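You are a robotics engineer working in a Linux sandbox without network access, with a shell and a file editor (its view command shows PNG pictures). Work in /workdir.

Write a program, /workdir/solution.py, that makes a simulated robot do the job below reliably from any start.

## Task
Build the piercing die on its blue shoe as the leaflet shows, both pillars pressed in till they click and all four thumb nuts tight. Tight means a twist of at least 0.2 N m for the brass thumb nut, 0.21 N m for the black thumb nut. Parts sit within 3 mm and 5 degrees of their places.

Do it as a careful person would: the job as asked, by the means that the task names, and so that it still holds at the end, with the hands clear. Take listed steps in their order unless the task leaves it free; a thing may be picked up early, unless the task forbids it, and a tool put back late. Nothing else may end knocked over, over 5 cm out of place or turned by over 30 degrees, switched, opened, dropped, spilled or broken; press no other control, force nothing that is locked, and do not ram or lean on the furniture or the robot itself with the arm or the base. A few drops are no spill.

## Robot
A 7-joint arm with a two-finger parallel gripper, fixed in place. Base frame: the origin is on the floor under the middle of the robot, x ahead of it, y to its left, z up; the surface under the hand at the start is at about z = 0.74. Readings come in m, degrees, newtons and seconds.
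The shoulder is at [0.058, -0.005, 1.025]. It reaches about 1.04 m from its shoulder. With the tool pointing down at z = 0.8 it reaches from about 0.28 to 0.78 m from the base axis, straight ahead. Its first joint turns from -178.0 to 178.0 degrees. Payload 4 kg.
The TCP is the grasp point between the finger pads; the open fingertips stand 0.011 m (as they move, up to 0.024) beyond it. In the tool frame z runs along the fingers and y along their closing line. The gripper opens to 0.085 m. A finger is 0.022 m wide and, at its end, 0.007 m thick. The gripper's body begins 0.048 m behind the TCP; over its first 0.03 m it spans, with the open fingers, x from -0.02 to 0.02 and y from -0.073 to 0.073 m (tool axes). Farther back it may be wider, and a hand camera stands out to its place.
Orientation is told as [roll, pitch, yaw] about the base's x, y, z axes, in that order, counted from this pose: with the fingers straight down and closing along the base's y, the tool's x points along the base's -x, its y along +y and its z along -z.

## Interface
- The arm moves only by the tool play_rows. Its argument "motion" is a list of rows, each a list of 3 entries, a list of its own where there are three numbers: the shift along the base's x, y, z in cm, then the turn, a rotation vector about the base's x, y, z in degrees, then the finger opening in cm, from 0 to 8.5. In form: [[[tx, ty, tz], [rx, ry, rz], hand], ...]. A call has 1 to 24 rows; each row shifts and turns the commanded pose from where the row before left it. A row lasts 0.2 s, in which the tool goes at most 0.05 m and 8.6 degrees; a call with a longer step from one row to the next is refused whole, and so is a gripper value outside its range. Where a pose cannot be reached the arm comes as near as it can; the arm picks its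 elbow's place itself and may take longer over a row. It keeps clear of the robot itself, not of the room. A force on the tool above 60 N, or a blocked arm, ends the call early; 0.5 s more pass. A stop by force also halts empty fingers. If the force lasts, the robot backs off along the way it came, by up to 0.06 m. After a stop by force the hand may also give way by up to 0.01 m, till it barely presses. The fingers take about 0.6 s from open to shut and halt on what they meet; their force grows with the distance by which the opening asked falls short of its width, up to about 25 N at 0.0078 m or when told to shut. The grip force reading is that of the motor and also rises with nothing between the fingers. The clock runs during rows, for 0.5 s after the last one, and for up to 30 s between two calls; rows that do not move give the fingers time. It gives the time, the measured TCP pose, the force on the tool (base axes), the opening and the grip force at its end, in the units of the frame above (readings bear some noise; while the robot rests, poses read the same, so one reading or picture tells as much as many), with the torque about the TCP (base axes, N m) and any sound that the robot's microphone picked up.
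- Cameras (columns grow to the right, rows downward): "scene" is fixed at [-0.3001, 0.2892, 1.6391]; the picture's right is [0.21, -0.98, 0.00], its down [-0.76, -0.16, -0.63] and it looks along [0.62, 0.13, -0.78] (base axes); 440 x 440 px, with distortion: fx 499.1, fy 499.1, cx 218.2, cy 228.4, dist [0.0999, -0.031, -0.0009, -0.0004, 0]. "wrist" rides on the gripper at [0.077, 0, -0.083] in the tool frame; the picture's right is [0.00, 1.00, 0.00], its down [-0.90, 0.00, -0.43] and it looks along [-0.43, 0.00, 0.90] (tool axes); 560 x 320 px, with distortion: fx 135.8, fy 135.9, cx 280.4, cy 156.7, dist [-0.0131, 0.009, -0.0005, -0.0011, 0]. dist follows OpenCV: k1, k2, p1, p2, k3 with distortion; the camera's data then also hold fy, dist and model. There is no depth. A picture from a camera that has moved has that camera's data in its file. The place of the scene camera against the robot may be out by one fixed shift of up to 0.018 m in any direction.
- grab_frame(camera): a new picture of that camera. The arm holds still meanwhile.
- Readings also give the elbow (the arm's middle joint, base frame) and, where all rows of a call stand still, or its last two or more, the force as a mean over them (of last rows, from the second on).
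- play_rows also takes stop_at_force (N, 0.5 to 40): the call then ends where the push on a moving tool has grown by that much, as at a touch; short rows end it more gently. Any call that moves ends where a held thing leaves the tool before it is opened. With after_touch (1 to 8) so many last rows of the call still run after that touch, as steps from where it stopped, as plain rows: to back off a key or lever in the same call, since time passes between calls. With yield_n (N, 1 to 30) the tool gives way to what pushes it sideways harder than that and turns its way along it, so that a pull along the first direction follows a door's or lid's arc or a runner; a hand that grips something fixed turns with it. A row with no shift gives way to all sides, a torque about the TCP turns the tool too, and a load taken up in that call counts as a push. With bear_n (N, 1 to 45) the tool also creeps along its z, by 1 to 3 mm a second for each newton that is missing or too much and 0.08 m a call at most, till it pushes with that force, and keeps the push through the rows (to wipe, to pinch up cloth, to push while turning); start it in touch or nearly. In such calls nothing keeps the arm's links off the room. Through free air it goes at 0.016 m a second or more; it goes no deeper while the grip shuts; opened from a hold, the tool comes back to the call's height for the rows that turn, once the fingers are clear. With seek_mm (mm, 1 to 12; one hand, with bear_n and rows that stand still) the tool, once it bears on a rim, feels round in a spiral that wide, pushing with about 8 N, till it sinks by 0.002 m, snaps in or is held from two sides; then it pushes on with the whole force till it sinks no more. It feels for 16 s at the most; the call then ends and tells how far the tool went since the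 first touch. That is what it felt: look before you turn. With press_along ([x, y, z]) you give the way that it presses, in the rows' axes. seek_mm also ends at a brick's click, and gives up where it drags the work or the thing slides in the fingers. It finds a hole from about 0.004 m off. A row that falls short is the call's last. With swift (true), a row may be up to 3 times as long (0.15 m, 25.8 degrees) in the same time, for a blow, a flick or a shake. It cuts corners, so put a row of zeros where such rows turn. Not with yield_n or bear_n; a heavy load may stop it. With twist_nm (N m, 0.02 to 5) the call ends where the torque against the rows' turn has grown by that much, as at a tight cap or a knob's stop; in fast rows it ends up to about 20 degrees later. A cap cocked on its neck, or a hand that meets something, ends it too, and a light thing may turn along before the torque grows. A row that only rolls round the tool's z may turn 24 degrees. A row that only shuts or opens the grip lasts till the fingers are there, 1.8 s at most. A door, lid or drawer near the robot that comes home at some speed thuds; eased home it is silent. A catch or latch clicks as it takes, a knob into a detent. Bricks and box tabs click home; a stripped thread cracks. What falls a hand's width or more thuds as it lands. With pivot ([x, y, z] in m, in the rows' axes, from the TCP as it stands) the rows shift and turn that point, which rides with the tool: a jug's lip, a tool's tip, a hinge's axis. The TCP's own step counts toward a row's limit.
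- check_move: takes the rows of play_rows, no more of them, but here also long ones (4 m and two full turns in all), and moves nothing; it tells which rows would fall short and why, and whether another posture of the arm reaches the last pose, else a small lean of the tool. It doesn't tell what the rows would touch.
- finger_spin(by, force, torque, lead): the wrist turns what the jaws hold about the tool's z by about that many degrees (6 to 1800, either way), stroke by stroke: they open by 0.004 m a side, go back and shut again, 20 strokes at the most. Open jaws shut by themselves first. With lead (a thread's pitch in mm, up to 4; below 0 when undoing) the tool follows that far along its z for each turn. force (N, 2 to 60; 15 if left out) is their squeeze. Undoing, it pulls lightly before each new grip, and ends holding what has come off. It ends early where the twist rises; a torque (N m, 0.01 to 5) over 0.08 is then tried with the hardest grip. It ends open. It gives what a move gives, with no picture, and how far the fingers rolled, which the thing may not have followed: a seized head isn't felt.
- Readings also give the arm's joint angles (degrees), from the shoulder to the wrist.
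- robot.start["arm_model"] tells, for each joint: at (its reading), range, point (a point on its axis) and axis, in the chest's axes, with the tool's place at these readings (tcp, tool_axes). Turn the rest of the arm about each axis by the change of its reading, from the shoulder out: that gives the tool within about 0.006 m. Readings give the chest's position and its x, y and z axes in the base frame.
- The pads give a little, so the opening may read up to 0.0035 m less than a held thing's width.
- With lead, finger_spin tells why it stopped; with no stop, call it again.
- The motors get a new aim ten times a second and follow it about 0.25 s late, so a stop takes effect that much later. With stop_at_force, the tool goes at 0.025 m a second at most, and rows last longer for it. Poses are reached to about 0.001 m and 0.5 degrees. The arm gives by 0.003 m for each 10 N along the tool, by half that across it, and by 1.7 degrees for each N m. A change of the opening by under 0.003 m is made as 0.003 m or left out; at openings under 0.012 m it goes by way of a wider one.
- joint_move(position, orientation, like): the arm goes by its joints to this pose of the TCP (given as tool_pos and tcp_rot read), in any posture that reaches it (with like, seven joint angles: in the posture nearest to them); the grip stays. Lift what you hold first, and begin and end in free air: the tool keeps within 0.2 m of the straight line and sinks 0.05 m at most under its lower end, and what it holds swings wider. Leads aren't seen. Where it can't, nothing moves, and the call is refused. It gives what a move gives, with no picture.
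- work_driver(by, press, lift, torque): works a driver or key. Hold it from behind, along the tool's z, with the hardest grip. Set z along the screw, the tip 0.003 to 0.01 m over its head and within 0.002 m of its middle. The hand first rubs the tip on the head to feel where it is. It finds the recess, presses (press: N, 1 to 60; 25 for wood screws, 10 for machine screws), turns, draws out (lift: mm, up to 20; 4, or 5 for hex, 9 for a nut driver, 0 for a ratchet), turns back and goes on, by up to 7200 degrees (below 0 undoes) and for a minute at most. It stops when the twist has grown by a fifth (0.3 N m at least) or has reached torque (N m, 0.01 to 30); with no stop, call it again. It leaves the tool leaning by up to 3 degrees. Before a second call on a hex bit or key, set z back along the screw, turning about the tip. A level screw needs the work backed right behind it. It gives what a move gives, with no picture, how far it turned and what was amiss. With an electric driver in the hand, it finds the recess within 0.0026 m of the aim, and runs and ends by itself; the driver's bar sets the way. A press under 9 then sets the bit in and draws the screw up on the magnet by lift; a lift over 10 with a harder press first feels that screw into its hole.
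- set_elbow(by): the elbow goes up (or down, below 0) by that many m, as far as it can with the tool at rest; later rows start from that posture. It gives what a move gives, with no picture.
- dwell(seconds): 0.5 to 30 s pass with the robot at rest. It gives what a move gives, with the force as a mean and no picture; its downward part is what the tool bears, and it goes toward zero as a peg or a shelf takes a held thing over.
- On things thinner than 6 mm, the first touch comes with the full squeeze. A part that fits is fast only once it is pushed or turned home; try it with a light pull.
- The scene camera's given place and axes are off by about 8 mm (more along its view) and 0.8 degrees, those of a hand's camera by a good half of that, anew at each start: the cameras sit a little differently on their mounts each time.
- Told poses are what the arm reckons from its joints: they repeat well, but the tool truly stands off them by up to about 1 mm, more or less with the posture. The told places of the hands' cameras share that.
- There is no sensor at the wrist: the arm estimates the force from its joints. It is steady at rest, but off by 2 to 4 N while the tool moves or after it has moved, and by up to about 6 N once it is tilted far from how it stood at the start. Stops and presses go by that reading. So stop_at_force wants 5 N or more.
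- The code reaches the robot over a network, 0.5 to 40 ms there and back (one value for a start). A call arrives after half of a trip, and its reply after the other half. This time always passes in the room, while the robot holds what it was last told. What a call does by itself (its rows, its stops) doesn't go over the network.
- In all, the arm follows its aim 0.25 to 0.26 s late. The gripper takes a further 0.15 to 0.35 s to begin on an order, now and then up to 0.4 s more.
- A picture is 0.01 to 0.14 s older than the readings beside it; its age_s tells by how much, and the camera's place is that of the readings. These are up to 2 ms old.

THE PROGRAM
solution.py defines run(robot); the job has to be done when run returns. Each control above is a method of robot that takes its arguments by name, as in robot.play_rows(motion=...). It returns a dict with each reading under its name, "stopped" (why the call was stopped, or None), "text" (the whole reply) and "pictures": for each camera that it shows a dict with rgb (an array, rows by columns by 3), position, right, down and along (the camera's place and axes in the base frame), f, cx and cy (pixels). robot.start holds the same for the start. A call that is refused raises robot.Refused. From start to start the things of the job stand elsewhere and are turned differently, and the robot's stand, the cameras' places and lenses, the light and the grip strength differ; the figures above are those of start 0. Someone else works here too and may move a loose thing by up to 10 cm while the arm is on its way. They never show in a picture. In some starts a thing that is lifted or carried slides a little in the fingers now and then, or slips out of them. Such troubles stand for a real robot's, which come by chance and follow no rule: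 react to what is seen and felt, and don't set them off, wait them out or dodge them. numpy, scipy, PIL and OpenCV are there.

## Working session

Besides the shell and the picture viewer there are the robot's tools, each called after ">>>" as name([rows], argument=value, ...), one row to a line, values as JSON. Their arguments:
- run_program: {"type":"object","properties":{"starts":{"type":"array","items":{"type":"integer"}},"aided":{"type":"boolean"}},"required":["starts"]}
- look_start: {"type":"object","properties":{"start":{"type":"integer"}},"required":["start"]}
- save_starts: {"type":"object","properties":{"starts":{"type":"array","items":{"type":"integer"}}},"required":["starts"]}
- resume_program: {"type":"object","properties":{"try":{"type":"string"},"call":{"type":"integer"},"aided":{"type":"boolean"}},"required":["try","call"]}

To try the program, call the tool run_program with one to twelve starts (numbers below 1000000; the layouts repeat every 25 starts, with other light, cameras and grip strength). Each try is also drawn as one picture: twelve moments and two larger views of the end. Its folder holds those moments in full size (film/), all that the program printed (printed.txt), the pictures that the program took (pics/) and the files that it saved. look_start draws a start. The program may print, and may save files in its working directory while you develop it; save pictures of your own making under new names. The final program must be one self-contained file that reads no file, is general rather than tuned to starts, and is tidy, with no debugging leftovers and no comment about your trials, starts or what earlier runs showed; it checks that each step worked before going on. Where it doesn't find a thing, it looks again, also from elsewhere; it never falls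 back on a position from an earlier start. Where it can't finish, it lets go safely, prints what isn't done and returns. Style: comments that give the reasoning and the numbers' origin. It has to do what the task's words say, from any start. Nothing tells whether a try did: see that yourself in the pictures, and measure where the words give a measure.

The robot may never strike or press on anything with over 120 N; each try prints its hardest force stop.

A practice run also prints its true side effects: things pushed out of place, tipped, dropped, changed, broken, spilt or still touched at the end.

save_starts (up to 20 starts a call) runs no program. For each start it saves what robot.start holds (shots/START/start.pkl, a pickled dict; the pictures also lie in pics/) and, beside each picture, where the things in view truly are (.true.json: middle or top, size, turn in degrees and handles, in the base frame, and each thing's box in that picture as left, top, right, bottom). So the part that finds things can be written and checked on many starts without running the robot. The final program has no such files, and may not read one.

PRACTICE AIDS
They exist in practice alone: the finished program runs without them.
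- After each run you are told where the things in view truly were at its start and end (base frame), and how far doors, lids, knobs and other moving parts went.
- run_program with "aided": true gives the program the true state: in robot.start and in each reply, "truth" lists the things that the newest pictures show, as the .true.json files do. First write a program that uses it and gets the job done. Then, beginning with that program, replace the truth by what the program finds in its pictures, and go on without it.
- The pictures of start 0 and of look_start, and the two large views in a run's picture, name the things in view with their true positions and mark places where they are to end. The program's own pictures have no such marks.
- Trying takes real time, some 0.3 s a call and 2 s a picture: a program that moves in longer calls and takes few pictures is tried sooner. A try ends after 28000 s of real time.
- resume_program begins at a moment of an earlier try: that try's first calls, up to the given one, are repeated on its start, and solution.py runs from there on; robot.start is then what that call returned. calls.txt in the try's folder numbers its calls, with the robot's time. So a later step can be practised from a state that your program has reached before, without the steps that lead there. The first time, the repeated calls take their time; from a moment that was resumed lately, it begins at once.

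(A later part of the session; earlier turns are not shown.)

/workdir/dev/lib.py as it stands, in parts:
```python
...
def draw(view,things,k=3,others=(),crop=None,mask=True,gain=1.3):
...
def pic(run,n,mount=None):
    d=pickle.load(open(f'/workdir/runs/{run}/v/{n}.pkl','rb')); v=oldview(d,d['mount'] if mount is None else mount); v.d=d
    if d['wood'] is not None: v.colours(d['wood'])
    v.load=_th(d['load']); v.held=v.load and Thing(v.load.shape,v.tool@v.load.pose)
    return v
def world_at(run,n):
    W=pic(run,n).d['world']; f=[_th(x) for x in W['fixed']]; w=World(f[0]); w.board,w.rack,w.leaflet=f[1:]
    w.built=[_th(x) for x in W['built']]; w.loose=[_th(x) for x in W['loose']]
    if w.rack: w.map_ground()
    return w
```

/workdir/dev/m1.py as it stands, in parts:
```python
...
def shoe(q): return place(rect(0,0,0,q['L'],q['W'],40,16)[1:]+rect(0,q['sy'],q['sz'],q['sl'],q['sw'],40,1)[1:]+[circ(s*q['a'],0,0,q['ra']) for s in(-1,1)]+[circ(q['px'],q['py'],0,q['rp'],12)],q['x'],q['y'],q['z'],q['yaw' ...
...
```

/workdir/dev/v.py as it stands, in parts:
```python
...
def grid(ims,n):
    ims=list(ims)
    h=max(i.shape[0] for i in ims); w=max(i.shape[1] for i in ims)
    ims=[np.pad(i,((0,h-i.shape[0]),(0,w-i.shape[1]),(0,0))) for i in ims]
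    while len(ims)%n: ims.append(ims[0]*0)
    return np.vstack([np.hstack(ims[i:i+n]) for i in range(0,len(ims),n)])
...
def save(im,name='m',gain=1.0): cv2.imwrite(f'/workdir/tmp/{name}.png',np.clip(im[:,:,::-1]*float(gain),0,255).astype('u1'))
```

```bash
cd /workdir/runs; for s in 1 10; do echo "#### $s"; sed -n '/== stripper/,$p' 017_start$s/log.txt | cut -c1-200 | head -90; done
```

```text
#### 1
243 [138|36|230] == stripper plate 0.0
243 [138|36|231] plan stripper plate 0.0 0.0 lean 0 0 wrist 24 81
248 [140|37|233] again stripper plate 0.58 [ 0. -2.  0.]
248 [140|37|234] take [-0.1 -0.8  0. ] joints [ 70.  44. -36.  97.  32.  50.  -4.]
254 [144|37|238] grip 0.0361 [0.  0.4 0.3]
254 [145|38|239] gauge [ 0.3 -0.5  0.6] 0.5 0.81
262 [148|39|247] slide 0.56 0.57 [-1.  0.  1.]
262 [148|39|247] gauge [-1.1 -0.2  1.6] 0.3 0.82
262 [148|39|247] aim [-0.4  0.2  0.5] 0.05 0.98 held tilt 0.3
269 [153|39|263] down -2.2 [ 0.6 -0.1] [ 1. -4.  0.] None
273 [157|40|268] seated 0.44 [ 0.7  0.  -1. ]
273 [157|40|268] == brass thumb nut -50.0
273 [157|40|268] plan brass thumb nut 0.0 0.4 lean 0 0 wrist 2 138
278 [159|41|273] again brass thumb nut 0.6 [0. 1. 0.]
278 [159|41|273] take [0.8 1.3 0. ] joints [ 18.  48. -18.  79.  16.  56.  -9.]
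283 [163|41|278] grip 0.026 [-0.  -0.2  0.4]
283 [164|42|279] gauge [ 0.5 -0.2  0. ] 0.0 0.53
292 [168|43|291] slide 0.52 0.49 [-3. -0.  5.]
292 [168|43|291] gauge [ 0.3 -0.2  1.3] 0.4 0.75
292 [168|43|291] aim [-0.5 -0.2 -0.5] 0.05 0.87 held tilt 0.4
296 [170|43|298] nut down 6.6 [-0.1  0.1] [-2. -1.  3.] [ 0.0009 -0.0004  0.0308]
297 [171|43|301] first stroke 6.5 stopped in row 3: the torque grew by the amount asked; the commanded pose is now the measured one [-1. -1.  0.] 96.0
299 [172|43|306] pull 6.5 stopped in row 5: the force on the tool changed by as much as was asked; the commanded pose now lies on the row's line, as far along as the tool got [-2. -1. -1.]
303 [176|44|316] slide 0.57 0.58 [-3.  0.  3.]
303 [176|44|316] gauge [-0.   0.2  0.3] 0.8 0.76
303 [176|44|316] aim [-0.5 -0.2 -0.3] 0.03 0.83 held tilt 0.6
307 [178|44|322] nut down 6.4 [ 0.2 -0.4] [-1. -2.  1.] [ 0.0008 -0.0002  0.0311]
308 [179|44|324] first stroke 6.4 stopped in row 2: the torque grew by the amount asked; the commanded pose is now the measured one [-1. -1.  0.] 122.6
310 [180|44|328] pull 6.4 stopped in row 5: the force on the tool changed by as much as was asked; the commanded pose now lies on the row's line, as far along as the tool got [-2. -2. -1.]
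313 [184|45|336] slide 0.53 0.54 [ 1.  0. -2.]
313 [184|45|336] gauge [ 0.2  0.2 -0.1] 0.8 0.71
313 [184|45|337] aim [-0.7 -0.2 -0.5] 0.02 0.83 held tilt 0.9
317 [186|45|345] nut down 7.0 [ 0.4 -0.4] [-0. -1.  2.] [ 0.0009 -0.      0.031 ]
325 [188|45|372] first stroke 5.5 None [ 2. -2. -3.] -109.7
327 [189|45|378] pull 5.5 stopped in row 7: the force on the tool changed by as much as was asked; the commanded pose now lies on the row's line, as far along as the tool got [ 2. -2. -0.]
361 [205|45|447] run down 4.3 stopped in row 4: the torque grew by the amount asked; the commanded pose is now the measured one 31.8
364 [208|45|452] twist -0.15 0.01 31.8
377 [213|45|481] twist -0.02 -0.05 -5.7
388 [218|45|507] twist 0.07 0.04 -42.8
398 [223|45|528] twist 0.04 0.02 -80.9
407 [228|45|548] twist -0.07 0.01 -119.0
423 [237|45|574] twist 0.12 0.01 46.9
434 [242|45|597] twist 0.0 -0.04 6.3
444 [247|45|616] twist 0.04 0.04 -32.2
451 [249|45|634] TROUBLE it does not get tight
451 [251|45|639]    < play_rows None stopped in row 4: the held thing left the tool; the commanded pose is now the measured one
501 [274|56|679] study brass thumb nut -> ('brass thumb nut', np.float64(0.3), array([-33.5, -57.3,  14.5]), np.float64(91.5), 93)
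501 [274|56|679] plan brass thumb nut 0.0 0.4 lean 0 0 wrist -6 138
507 [276|57|684] again brass thumb nut 0.58 [1. 0. 0.]
507 [276|57|684] take [0.4 0.3 0. ] joints [ -6.  39. -17.  98.  15.  45. -19.]
513 [280|57|688] grip 0.026 [-0.2  0.1 -0.5]
513 [281|58|689] gauge [1.  0.5 0. ] 0.1 0.58
522 [285|59|698] slide 0.43 0.44 [ 1.  0. -0.]
522 [285|59|698] gauge [-0.1 -0.9  1.3] 0.1 0.74
522 [285|59|698] aim [ 0.  -0.6 -0.6] -0.06 0.28 held tilt 0.1
525 [287|59|703] nut down 16.7 [-0.3 -0.3] [-0. -0.  1.] [ 0.0012 -0.0004  0.0299]
534 [289|59|731] first stroke 16.2 None [-1. -0.  1.] -111.6
536 [290|59|734] pull 23.2 None [-1. -1.  0.]
545 [295|60|750] slide 0.47 0.46 [-3. -0.  4.]
545 [295|60|750] gauge [-0.1 -0.4  0.1] 0.4 0.82
545 [295|60|750] aim [ 0.4 -1.3 -0.1] 0.11 0.27 held tilt 0.6
548 [297|60|757] nut down 15.9 [ 0.1 -0.1] [-1. -1.  2.] [ 0.001  -0.0008  0.03  ]
551 [298|60|766] first stroke 16.0 stopped in row 10: the torque grew by the amount asked; the commanded pose is now the measured one [-1. -1.  0.] 32.0
553 [299|60|769] pull 23.5 None [-1. -1. -0.]
558 [303|61|776] slide 0.46 0.47 [ 0. -0. -1.]
558 [303|61|776] gauge [ 0.1  0.  -0.3] 0.3 0.71
558 [303|61|776] aim [ 0.2 -1.9 -0.7] 0.37 0.31 held tilt 0.7
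561 [305|61|781] nut down 17.0 [0.3 0. ] [-1. -1.  1.] [ 0.0011 -0.0008  0.0297]
568 [307|61|798] first stroke 16.4 stopped in row 2: the torque grew by the amount asked; the commanded pose is now the measured one [-1. -1.  1.] -51.7
570 [308|61|799] pull 23.4 None [-2. -1. -1.]
578 [311|61|811] TROUBLE its thread does not catch
644 [341|72|863] study brass thumb nut -> ('brass thumb nut', np.float64(0.3), array([-25.5, -56.9,  13.3]), np.float64(91.3), 93)
644 [341|72|863] plan brass thumb nut 0.0 0.4 lean 0 0 wrist -36 138
651 [343|73|867] again brass thumb nut 0.58 [ 1. -1.  0.]
651 [343|73|867] take [ 0.6 -0.4  0. ] joints [ -0.  38. -10.  99.   8.  45. -43.]
656 [347|73|872] grip 0.026 [-0.2  0.5  0.6]
656 [348|74|873] gauge [1.  0.6 0.1] 0.1 0.74
666 [352|75|886] slide 0.39 0.4 [ 1.  0. -0.]
666 [352|75|886] gauge [-0.2 -1.1  1.2] 0.1 0.72
666 [352|75|886] aim [-0.9 -1.4 -0.1] 0.15 0.27 held tilt 0.0
669 [354|75|892] nut down 16.4 [ 0.3 -0.7] [-1. -2.  3.] [ 0.0012 -0.0005  0.0309]
677 [356|75|914] first stroke 16.0 stopped in row 7: the torque grew by the amount asked; the commanded pose is now the measured one [-2. -1.  1.] -110.4
679 [357|75|916] pull 23.4 None [-2.  0.  0.]
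688 [362|76|936] slide 0.48 0.49 [-2. -0.  2.]
688 [362|76|936] gauge [-0.3 -0.2  0. ] 0.3 0.78
688 [362|76|936] aim [ 0.3 -1.1  0.2] 0.06 0.25 held tilt 0.8
691 [364|76|942] nut down 16.2 [ 0.1 -0.8] [-2. -1.  2.] [ 0.0009 -0.0007  0.031 ]
698 [366|76|963] first stroke 15.7 stopped in row 3: the torque grew by the amount asked; the commanded pose is now the measured one [-1. -0.  0.] -76.0
700 [367|76|966] pull 22.9 None [-1. -1. -1.]
709 [372|77|984] slide 0.47 0.49 [-1. -0.  2.]
#### 10
224 [130|33|218] == stripper plate 0.0
224 [130|33|218] plan stripper plate 0.0 0.0 lean 0 0 wrist -64 79
229 [132|34|222] again stripper plate 0.59 [1. 0. 0.]
229 [132|34|222] take [ 1.6 -0.2  0. ] joints [ 40.  48. -30.  84.  26.  55. -83.]
235 [136|34|227] grip 0.036 [ 0.6  0.1 -0.1]
235 [137|35|227] gauge [ 0.1 -0.   0.7] 0.6 0.86
244 [141|36|237] slide 0.55 0.54 [-2.  0.  2.]
244 [141|36|237] gauge [-1.2 -0.4  1.3] 0.6 0.84
244 [141|36|237] aim [ 0.   0.1 -0.2] 0.01 0.98 held tilt 0.2
250 [146|36|247] down -2.0 [ 0.5 -0.1] [ 2. -0.  1.] None
254 [150|37|251] seated 0.42 [ 0.7 -0.7 -1. ]
254 [150|37|251] == brass thumb nut -50.0
254 [150|37|251] plan brass thumb nut 0.0 0.4 lean 0 0 wrist -4 135
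259 [152|38|256] again brass thumb nut 0.61 [1. 1. 0.]
259 [152|38|256] take [1.6 1.  0. ] joints [-29.  48. -32.  83.  28.  56. -25.]
265 [156|38|261] grip 0.0252 [-0.2  0.  -0.4]
265 [157|39|262] gauge [0.  0.2 0.1] 0.1 0.69
273 [161|40|273] slide 0.56 0.53 [-3. -0.  5.]
273 [161|40|273] gauge [ 0.2 -0.5  1.6] 0.5 0.76
273 [161|40|273] aim [ 0.2 -0.  -0.6] 0.1 0.9 held tilt 0.6
278 [163|40|282] nut down 6.0 [0.3 0.1] [ 2. -1.  2.] [ 0.0003 -0.0003  0.0304]
278 [164|40|285] first stroke 5.9 stopped in row 3: the torque grew by the amount asked; the commanded pose is now the measured one [ 0. -1.  1.] 82.9
280 [165|40|290] pull 5.9 stopped in row 5: the force on the tool changed by as much as was asked; the commanded pose now lies on the row's line, as far along as the tool got [-1. -2. -0.]
284 [169|41|304] slide 0.52 0.54 [0. 0. 1.]
284 [169|41|304] gauge [ 0.7 -0.   0.1] 1.1 0.81
284 [169|41|304] aim [ 0.   0.1 -0.6] 0.05 0.86 held tilt 1.5
288 [171|41|313] nut down 6.5 [-0.1 -0.3] [ 0. -1.  2.] [ 0.0009 -0.0003  0.0305]
295 [173|41|336] first stroke 5.9 stopped in row 3: the torque grew by the amount asked; the commanded pose is now the measured one [ 2. -2.  1.] -45.6
296 [174|41|341] pull 5.9 stopped in row 5: the force on the tool changed by as much as was asked; the commanded pose now lies on the row's line, as far along as the tool got [ 1. -2. -0.]
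304 [177|41|367] TROUBLE the arm was held up (out of reach)
304 [179|41|373]    < play_rows None stopped in row 3: the held thing left the tool; the commanded pose is now the measured one
374 [207|52|440] study black thumb nut -> ('black thumb nut', np.float64(0.46), array([ 210.5, -242.6,  -21.5]), np.float64(50.7), 268)
386 [213|55|451] study brass thumb nut -> ('brass thumb nut', np.float64(0.31), array([-11.4, -54. ,   9.8]), np.float64(91.4), -88)
386 [213|55|451] plan brass thumb nut 0.0 0.4 lean 0 0 wrist 24 135
393 [215|56|456] again brass thumb nut 0.65 [0. 0. 0.]
393 [215|56|456] take [ 0.6 -0.1  0. ] joints [-25.  30. -21. 118.  18.  35.   7.]
399 [219|56|459] grip 0.026 [-0.2  0.3  0. ]
399 [220|57|460] gauge [ 0.9 -0.   0.1] 0.2 0.74
406 [223|58|468] slide 0.49 0.49 [-3.  0.  5.]
406 [223|58|468] gauge [ 0.3 -0.8  1.1] 0.6 0.82
406 [223|58|468] aim [ 0.7 -2.2 -0.2] 0.68 0.89 held tilt 0.1
408 [225|58|475] nut down 20.1 [0.3 0.3] [ 2. -2.  2.] [ 0.0013 -0.0008  0.0303]
416 [227|58|498] first stroke 20.3 None [ 2. -2.  0.] -106.0
418 [228|58|500] pull 27.1 None [ 0. -3. -0.]
427 [233|59|522] slide 0.5 0.51 [-1.  0.  1.]
427 [233|59|522] gauge [ 0.3 -0.1 -1.1] 0.5 0.67
427 [233|59|522] aim [ 0.6 -2.1  0.2] 0.66 0.95 held tilt 1.1
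430 [235|59|527] nut down 20.8 [-1.1  0.8] [0. 0. 1.] [ 0.0016 -0.0009  0.0292]
431 [236|59|529] first stroke 20.7 stopped in row 3: the torque grew by the amount asked; the commanded pose is now the measured one [ 1. -1.  3.] 83.5
433 [237|59|532] pull 27.4 None [ 3. -2. -1.]
437 [241|60|537] slide 0.52 0.53 [ 1. -0. -1.]
437 [241|60|537] gauge [0.2 0.1 0.2] 0.5 0.79
437 [241|60|537] aim [ 0.6 -1.9 -0.7] 0.67 0.82 held tilt 0.8
439 [243|60|544] nut down 21.2 [ 0.8 -0.5] [ 1. -2.  1.] [ 0.0018 -0.0008  0.0294]
449 [245|60|570] first stroke 21.5 None [ 1. -2. -0.] -103.0
451 [246|60|573] pull 27.9 None [ 1. -1. -1.]
460 [250|60|595] TROUBLE its thread does not catch
521 [279|71|647] study brass thumb nut -> ('brass thumb nut', np.float64(0.35), array([-15.3, -54.1,  12.9]), np.float64(89.0), 90)
536 [286|74|660] study brass thumb nut -> ('brass thumb nut', np.float64(0.27), array([-43.4, -49.5,  11.4]), np.float64(116.9), 90)
536 [286|74|660] plan brass thumb nut 0.0 0.4 lean 0 0 wrist -36 135
542 [288|75|664] again brass thumb nut 0.55 [ 2. -1.  0.]
542 [288|75|664] take [ 1.4 -0.6  0. ] joints [-23.  29. -18. 119.  15.  34. -50.]
547 [292|75|669] grip 0.0252 [-0.1  0.2 -0.2]
547 [293|76|670] gauge [0.6 0.2 0. ] 0.1 0.64
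557 [297|77|681] slide 0.51 0.51 [ 3.  0. -1.]
557 [297|77|681] gauge [ 0.1 -0.6  1.6] 0.3 0.79
557 [297|77|681] aim [ 0.5 -1.9 -0.5] 0.67 0.88 held tilt 0.3
560 [299|77|687] nut down 19.6 [1.2 0.8] [-0. -3.  3.] [ 0.0008 -0.0004  0.0305]
561 [300|77|690] first stroke 19.8 stopped in row 3: the torque grew by the amount asked; the commanded pose is now the measured one [ 0. -1.  0.] 76.6
563 [301|77|692] pull 26.6 None [ 0. -2. -2.]
567 [305|78|699] slide 0.49 0.49 [ 2. -0. -3.]
567 [305|78|699] gauge [ 0.1 -0.1 -0.6] 0.8 0.73
567 [305|78|700] aim [ 0.7 -1.6 -0.6] 0.64 0.79 held tilt 0.6
569 [307|78|705] nut down 20.4 [ 0.4 -0.6] [ 1. -2.  1.] [ 0.0008 -0.0005  0.0299]
578 [309|78|729] first stroke 20.5 stopped in row 3: the torque grew by the amount asked; the commanded pose is now the measured one [ 1. -2.  1.] -51.9
580 [310|78|732] pull 27.4 None [ 2. -2. -0.]
587 [314|79|746] slide 0.52 0.52 [ 2.  0. -2.]
587 [314|79|746] gauge [ 0.5  0.  -0.7] 0.4 0.65
587 [314|79|746] aim [ 0.6 -1.8 -0.5] 0.65 0.83 held tilt 2.3
590 [316|79|754] nut down 20.9 [-1.1  0.3] [ 1. -2.  2.] [ 0.0013 -0.0005  0.0293]
598 [318|79|776] first stroke 21.0 None [ 1. -2.  0.] -112.2
600 [319|79|778] pull 27.6 None [ 2. -2. -1.]
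609 [323|79|799] TROUBLE its thread does not catch
674 [353|90|855] study brass thumb nut -> ('brass thumb nut', np.float64(0.37), array([-35.2, -54. ,  12.5]), np.float64(87.8), 91)
674 [353|90|855] plan brass thumb nut 0.0 0.4 lean 0 0 wrist 54 135
680 [355|91|860] again brass thumb nut 0.65 [1. 1. 0.]
680 [355|91|860] take [1.2 0.9 0. ] joints [-31.  31. -29. 118.  26.  36.  29.]
686 [359|91|865] grip 0.026 [ 0.3  0.3 -0.3]
686 [360|92|865] gauge [ 0.9 -0.   0.1] 0.1 0.69
692 [363|93|873] slide 0.51 0.52 [-1.  0.  3.]
```

```bash
cd /workdir/runs; for s in 4; do echo "#### $s"; sed -n '/== stripper/,$p' 017_start$s/log.txt | cut -c1-130 | grep -v -e slide -e gauge -e again -e take| head -60; done; echo "#### 6"; cat 017_start6/log.txt | cut -c1-150 | grep -v -e 'again' | tail -75
```

```text
#### 4
265 [145|39|243] == stripper plate 0.0
265 [145|39|244] plan stripper plate 0.0 0.0 lean 0 0 wrist -20 -73
276 [151|40|253] grip 0.0358 [-0.2  0.1  0.1]
285 [156|42|268] aim [-0.   0.1  0.2] 0.0 0.97 held tilt 0.0
292 [161|42|285] down -1.9 [ 0.7 -0.1] [ 0. -0.  1.] None
296 [165|43|290] seated 0.52 [ 0.  -0.7  0. ]
296 [165|43|290] == brass thumb nut -50.0
296 [165|43|290] plan brass thumb nut 0.0 0.4 lean 0 0 wrist 6 129
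306 [171|44|301] grip 0.0253 [-0.  -0.1 -0.3]
315 [176|46|314] aim [ 0.2 -0.3  0.3] 0.0 0.97 held tilt 0.2
319 [178|46|320] nut down 7.4 [0.4 0.1] [0. 0. 1.] [-0.0001  0.0002  0.0289]
328 [180|46|349] first stroke 6.7 stopped in row 3: the torque grew by the amount asked; the commanded pose is now the measured on
329 [181|46|353] pull 6.7 stopped in row 5: the force on the tool changed by as much as was asked; the commanded pose now lies on 
338 [186|47|383] aim [-0.2 -0.3  0.8] -0.03 0.99 held tilt 0.1
342 [188|47|392] nut down 6.0 [0.4 0.4] [ 0. -1.  2.] [0.0005 0.0001 0.0301]
350 [190|47|419] first stroke 5.1 stopped in row 3: the torque grew by the amount asked; the commanded pose is now the measured on
351 [191|47|423] pull 5.1 stopped in row 5: the force on the tool changed by as much as was asked; the commanded pose now lies on 
360 [196|48|449] aim [ 0.1 -0.2  0.7] 0.01 0.96 held tilt 0.8
364 [198|48|456] nut down 6.1 [-0.1  0.4] [ 0. -1.  2.] [0.0004 0.0001 0.03  ]
373 [200|48|484] first stroke 5.4 None [-3.  1. -1.] -106.8
374 [201|48|489] pull 5.4 stopped in row 5: the force on the tool changed by as much as was asked; the commanded pose now lies on 
480 [242|48|693] run down -0.5 stopped in row 23: the torque grew by the amount asked; the commanded pose is now the measured one 
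483 [245|48|697] twist 0.07 -0.08 -109.9
497 [254|48|716] twist 0.11 0.01 110.0
502 [259|48|725] twist 0.19 -0.02 109.8
511 [264|48|744] twist 0.02 0.01 85.8
516 [269|48|754] twist 0.18 -0.09 85.0
521 [274|48|765] twist 0.12 0.07 82.5
527 [279|48|774] twist 0.13 0.03 82.2
532 [284|48|782] twist 0.24 0.0 81.8
534 [286|48|787] TROUBLE it does not get tight
535 [288|48|792]    < play_rows None stopped in row 3: the held thing left the tool; the commanded pose is now the measured one
588 [311|59|832] study brass thumb nut -> ('brass thumb nut', np.float64(0.36), array([-18.7, -44.8,  11.6]), np.float64(92.8), 91
588 [311|59|832] plan brass thumb nut 0.0 0.4 lean 0 0 wrist -7 129
600 [317|60|840] grip 0.025 [-0.4 -0.2 -0.4]
609 [322|62|850] aim [ 0.  -0.6  0.8] 0.08 0.97 held tilt 0.2
612 [324|62|855] nut down 13.5 [ 0.5 -0.4] [-0. -1.  2.] [-0.0003  0.      0.0283]
619 [326|62|873] first stroke 13.6 stopped in row 4: the torque grew by the amount asked; the commanded pose is now the measured o
620 [327|62|875] pull 19.8 None [-0. -0. -2.]
630 [332|63|887] aim [-0.1 -0.8  0.4] 0.13 0.94 held tilt 0.7
632 [334|63|891] nut down 13.6 [ 0.1 -0.2] [-0.  1.  1.] [-0.0002  0.0003  0.0286]
639 [336|63|911] first stroke 13.5 None [-1.  0.  0.] -107.5
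641 [337|63|913] pull 20.3 None [ 0.  0. -1.]
651 [342|64|929] aim [-0.2 -0.7  0.8] 0.15 0.94 held tilt 0.6
654 [344|64|933] nut down 13.2 [0.3 0.3] [ 0. -2.  0.] [-0.0004  0.0003  0.0289]
655 [345|64|937] first stroke 13.0 stopped in row 5: the torque grew by the amount asked; the commanded pose is now the measured o
657 [346|64|939] pull 20.1 None [-0. -0. -0.]
662 [349|64|947] TROUBLE its thread does not catch
732 [380|75|1011] study brass thumb nut -> ('brass thumb nut', np.float64(0.63), array([ 291.6, -234. ,  -15. ]), np.float64(0.0),
744 [386|78|1020] study brass thumb nut -> ('brass thumb nut', np.float64(0.38), array([-32.1, -44.8,  11.9]), np.float64(87.4), -
744 [386|78|1020] plan brass thumb nut 0.0 0.4 lean 0 0 wrist -40 129
756 [392|79|1029] grip 0.025 [-0.3 -0.1 -0.3]
766 [397|81|1044] aim [-0.1 -0.5  0.9] 0.06 0.98 held tilt 0.3
769 [399|81|1049] nut down 12.9 [-0.1 -0. ] [-1. -0.  3.] [-0.0004 -0.0001  0.0289]
775 [401|81|1065] first stroke 12.7 stopped in row 3: the torque grew by the amount asked; the commanded pose is now the measured 
777 [402|81|1067] pull 20.1 None [-1. -0. -2.]
786 [407|82|1081] aim [-0.2 -0.7 -0.3] 0.12 0.88 held tilt 0.4
789 [409|82|1084] nut down 13.6 [0.1 0.4] [-1. -0.  1.] [-0.0005 -0.0001  0.0296]
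790 [410|82|1087] first stroke 13.6 stopped in row 3: the torque grew by the amount asked; the commanded pose is now the measured 
792 [411|82|1089] pull 20.9 None [ 0.  0. -2.]
#### 6
146 [52|22|132] == stop pin 0.0
146 [52|22|132] plan stop pin 0.0 0.0 lean 0 0 wrist 37 -1
154 [54|23|136] take [-0.2 -0.2  0. ] joints [ 7. 42. -1. 82.  1. 56. 36.]
159 [58|23|139] grip 0.014 [-0.   0.2  0.1]
159 [59|24|140] gauge [ 0.2 -0.1 -0. ] 0.1 0.64
165 [62|25|146] slide 0.45 0.43 [-3.  0.  4.]
165 [62|25|146] gauge [-0.3 -0.4 -1. ] 0.4 0.8
165 [62|25|146] aim [-0.1  0.3 -0.6] -0.0 0.86 held tilt 0.2
172 [67|25|155] down 1.5 [ 0.2 -0.1] [ 2. -1.  1.] stopped in row 6: the force on the tool changed by as much as was asked; the commanded pose now lie
175 [71|26|158] seated 0.53 [ 0.  -0.7  0. ]
175 [71|26|158] == die block 0.0
175 [71|26|159] plan die block 2.1 0.2 lean 10 10 wrist 79 -85
180 [73|27|162] take [-0.8  1.4  0. ] joints [-15.  32. -21. 115.   2.  32.  76.]
186 [77|27|167] grip 0.044 [ 0.   0.5 -0.3]
186 [78|28|167] gauge [0.2 0.4 0.6] 0.1 0.99
195 [82|29|178] slide 0.57 0.57 [0. 0. 0.]
195 [82|29|178] gauge [-0.7 -0.8 -0.5] 0.4 0.84
195 [82|29|178] aim [ 0.2 -0.3  0.2] -0.05 0.99 held tilt 0.2
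202 [87|29|189] down -0.8 [ 0.5 -0.4] [-1.  0. -2.] None
206 [91|30|193] seated 0.71 [ 0.  -0.7  1. ]
206 [91|30|193] == die button -26.0
206 [91|30|193] plan die button 0.0 0.1 lean 0 0 wrist 4 -48
210 [93|31|196] take [ 0.2 -0.3  0. ] joints [-14.  49.  10.  73.  -9.  58.  10.]
216 [97|31|199] grip 0.0157 [ 0.2 -0.3 -0.3]
216 [98|32|199] gauge [ 0.6 -0.2  0. ] 0.1 0.7
221 [101|33|204] slide 0.43 0.41 [-3.  0.  5.]
221 [101|33|204] gauge [-0.1  0.   1. ] 0.2 0.7
221 [101|33|204] aim [ 0.4  0.5 -0.3] -0.21 0.79 held tilt 0.2
227 [106|33|211] down 9.9 [ 0.1 -0.7] [ 3. -0.  1.] None
231 [110|34|215] seated 0.56 [ 0.7 -0.7 -1. ]
231 [110|34|215] == die button 0.0
231 [110|34|215] plan die button 0.0 0.1 lean 0 0 wrist -5 0
236 [112|35|218] take [ 0.7 -0.9  0. ] joints [-43.  45.  22.  84. -19.  54.  10.]
241 [116|35|221] grip 0.0159 [-0.  -0.5 -0.3]
241 [117|36|222] gauge [0.5 0.1 0.1] 0.0 0.79
249 [121|37|228] slide 0.48 0.45 [-3. -0.  5.]
249 [121|37|228] gauge [-0.4 -0.  -0. ] 0.0 0.62
249 [121|37|228] aim [ 0.1  0.5 -0.6] -0.29 0.85 held tilt 0.4
256 [126|37|233] down 9.4 [ 0.  -0.3] [1. 1. 0.] None
259 [130|38|236] seated 0.5 [ 0.7 -0.7 -1. ]
259 [130|38|236] == die button 26.0
259 [130|38|236] plan die button 0.0 0.1 lean 0 0 wrist -6 -42
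263 [132|39|238] take [ 0.9 -0.4  0. ] joints [-31.  51.  18.  71. -16.  61.   5.]
268 [136|39|241] grip 0.0157 [-0.4  0.3 -0.6]
268 [137|40|242] gauge [0.8 0.1 0.1] 0.1 0.7
275 [140|41|248] slide 0.41 0.4 [-1.  0.  2.]
275 [140|41|248] gauge [-0.3  0.1  0.5] 0.1 0.59
275 [140|41|248] aim [ 0.7  0.2 -0.1] -0.26 0.77 held tilt 0.2
279 [143|41|254] down 15.0 [-0.1  0.2] [ 2. -1.  0.] stopped in row 6: the force on the tool changed by as much as was asked; the commanded pose now l
296 [144|41|316] seek 10.1 [ 1.4 -3.4] None
301 [148|42|321] seated 0.59 [ 0.   0.7 -1. ]
301 [148|42|321] == stripper plate 0.0
301 [148|42|322] plan stripper plate 1.9 0.2 lean 10 10 wrist -19 -87
306 [150|43|326] take [-0.1 -0.3  0. ] joints [ 36.  34.   3. 106.   3.  30. -20.]
312 [154|43|332] grip 0.0359 [0.1 0.3 0.5]
312 [155|44|332] gauge [ 0.6 -0.2  0.6] 0.4 0.71
321 [159|45|347] slide 0.58 0.56 [-1.  0.  2.]
321 [159|45|347] gauge [-0.7 -0.1  1. ] 1.3 0.72
321 [159|45|347] aim [ 0.4 -0.1  0.4] -0.02 0.99 held tilt 1.6
328 [164|45|362] down 3.5 [ 0.5 -0.3] [ 2. -1. -1.] stopped in row 5: the force on the tool changed by as much as was asked; the commanded pose now li
331 [168|46|367] seated 0.56 [ 0.  0. 12.]
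343 [172|46|383] touched 8.3 False
343 [172|46|383] TROUBLE it is not home
378 [192|54|412] plan stripper plate 0.0 0.0 lean 0 0 wrist -73 -73
383 [194|55|416] take [0.9 1.  0. ] joints [-23.  34.  -9.  95.   6.  51. -77.]
389 [198|55|423] grip 0.0359 [-0.3 -0.2 -0.4]
389 [199|56|423] gauge [-0.2 -0.1  0.2] 0.8 0.51
389 [200|56|426]    < play_rows None stopped in row 5: the held thing left the tool; the commanded pose is now the measured one
390 [200|56|426] TROUBLE the arm was held up (stopped in row 5: the held thing left the tool; the commanded pose is now the measured one)
482 [243|75|502] study stripper plate -> ('stripper plate', np.float64(0.28), array([568.9, -70.7, -15.2]), np.float64(9.6), 30)
497 [250|78|514] study stripper plate -> ('stripper plate', np.float64(0.23), array([-126.7, -277.5,  -22.9]), np.float64(13.5), -89)
552 [274|89|564] study stripper plate -> ('stripper plate', np.float64(0.17), array([-278.4, -261.9,  -21.3]), np.float64(20.3), 270)
568 [280|92|578] study die spring -> ('die spring', np.float64(0.15), array([-371.3, -417.6,  -18.1]), np.float64(89.9), -14)
584 [287|95|591] study die spring -> ('die spring', np.float64(0.15), array([-485.2, -409.9,  -18.4]), np.float64(87.2), -82)
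584 [287|95|591] Stopped: no stripper plate is to be seen. Not fitted: stripper plate, brass thumb nut, brass thumb nut, guide pillar, guide pillar, d
```

```bash
cd /workdir/dev; cat v.py | head -40; cat > t13.py <<'E'
from lib import *
import sys
r=sys.argv[1]; ns=[int(x) for x in sys.argv[2].split(',')]; half=int(sys.argv[3]) if len(sys.argv)>3 else 80
ims=[]
for n in ns:
    v=pic(r,n); w=world_at(r,n)
    ctr=v.held.middle if v.held else w.shoe.pose((0,0,.02))
    th=([v.held] if v.held else [])
    if len(sys.argv)>4: th=th+w.built+w.loose+[w.shoe]
    im=draw(v,th,3,crop=(ctr,half),mask=False,others=th).copy(); cv2.putText(im,str(n),(5,20),0,.7,(255,255,0),2); ims.append(im)
save(grid(ims,3))
E
python3 t13.py 017_start6 41,42,44,45,46,56 90
```

```text
import pickle,cv2,numpy as np,sys
def load(run): return pickle.load(open(f'/workdir/runs/{run}/shots.pkl','rb'))
def grid(ims,n):
    ims=list(ims)
    h=max(i.shape[0] for i in ims); w=max(i.shape[1] for i in ims)
    ims=[np.pad(i,((0,h-i.shape[0]),(0,w-i.shape[1]),(0,0))) for i in ims]
    while len(ims)%n: ims.append(ims[0]*0)
    return np.vstack([np.hstack(ims[i:i+n]) for i in range(0,len(ims),n)])
def up(im,k): return cv2.resize(im,None,fx=k,fy=k,interpolation=cv2.INTER_CUBIC)
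def save(im,name='m',gain=1.0): cv2.imwrite(f'/workdir/tmp/{name}.png',np.clip(im[:,:,::-1]*float(gain),0,255).astype('u1'))
```

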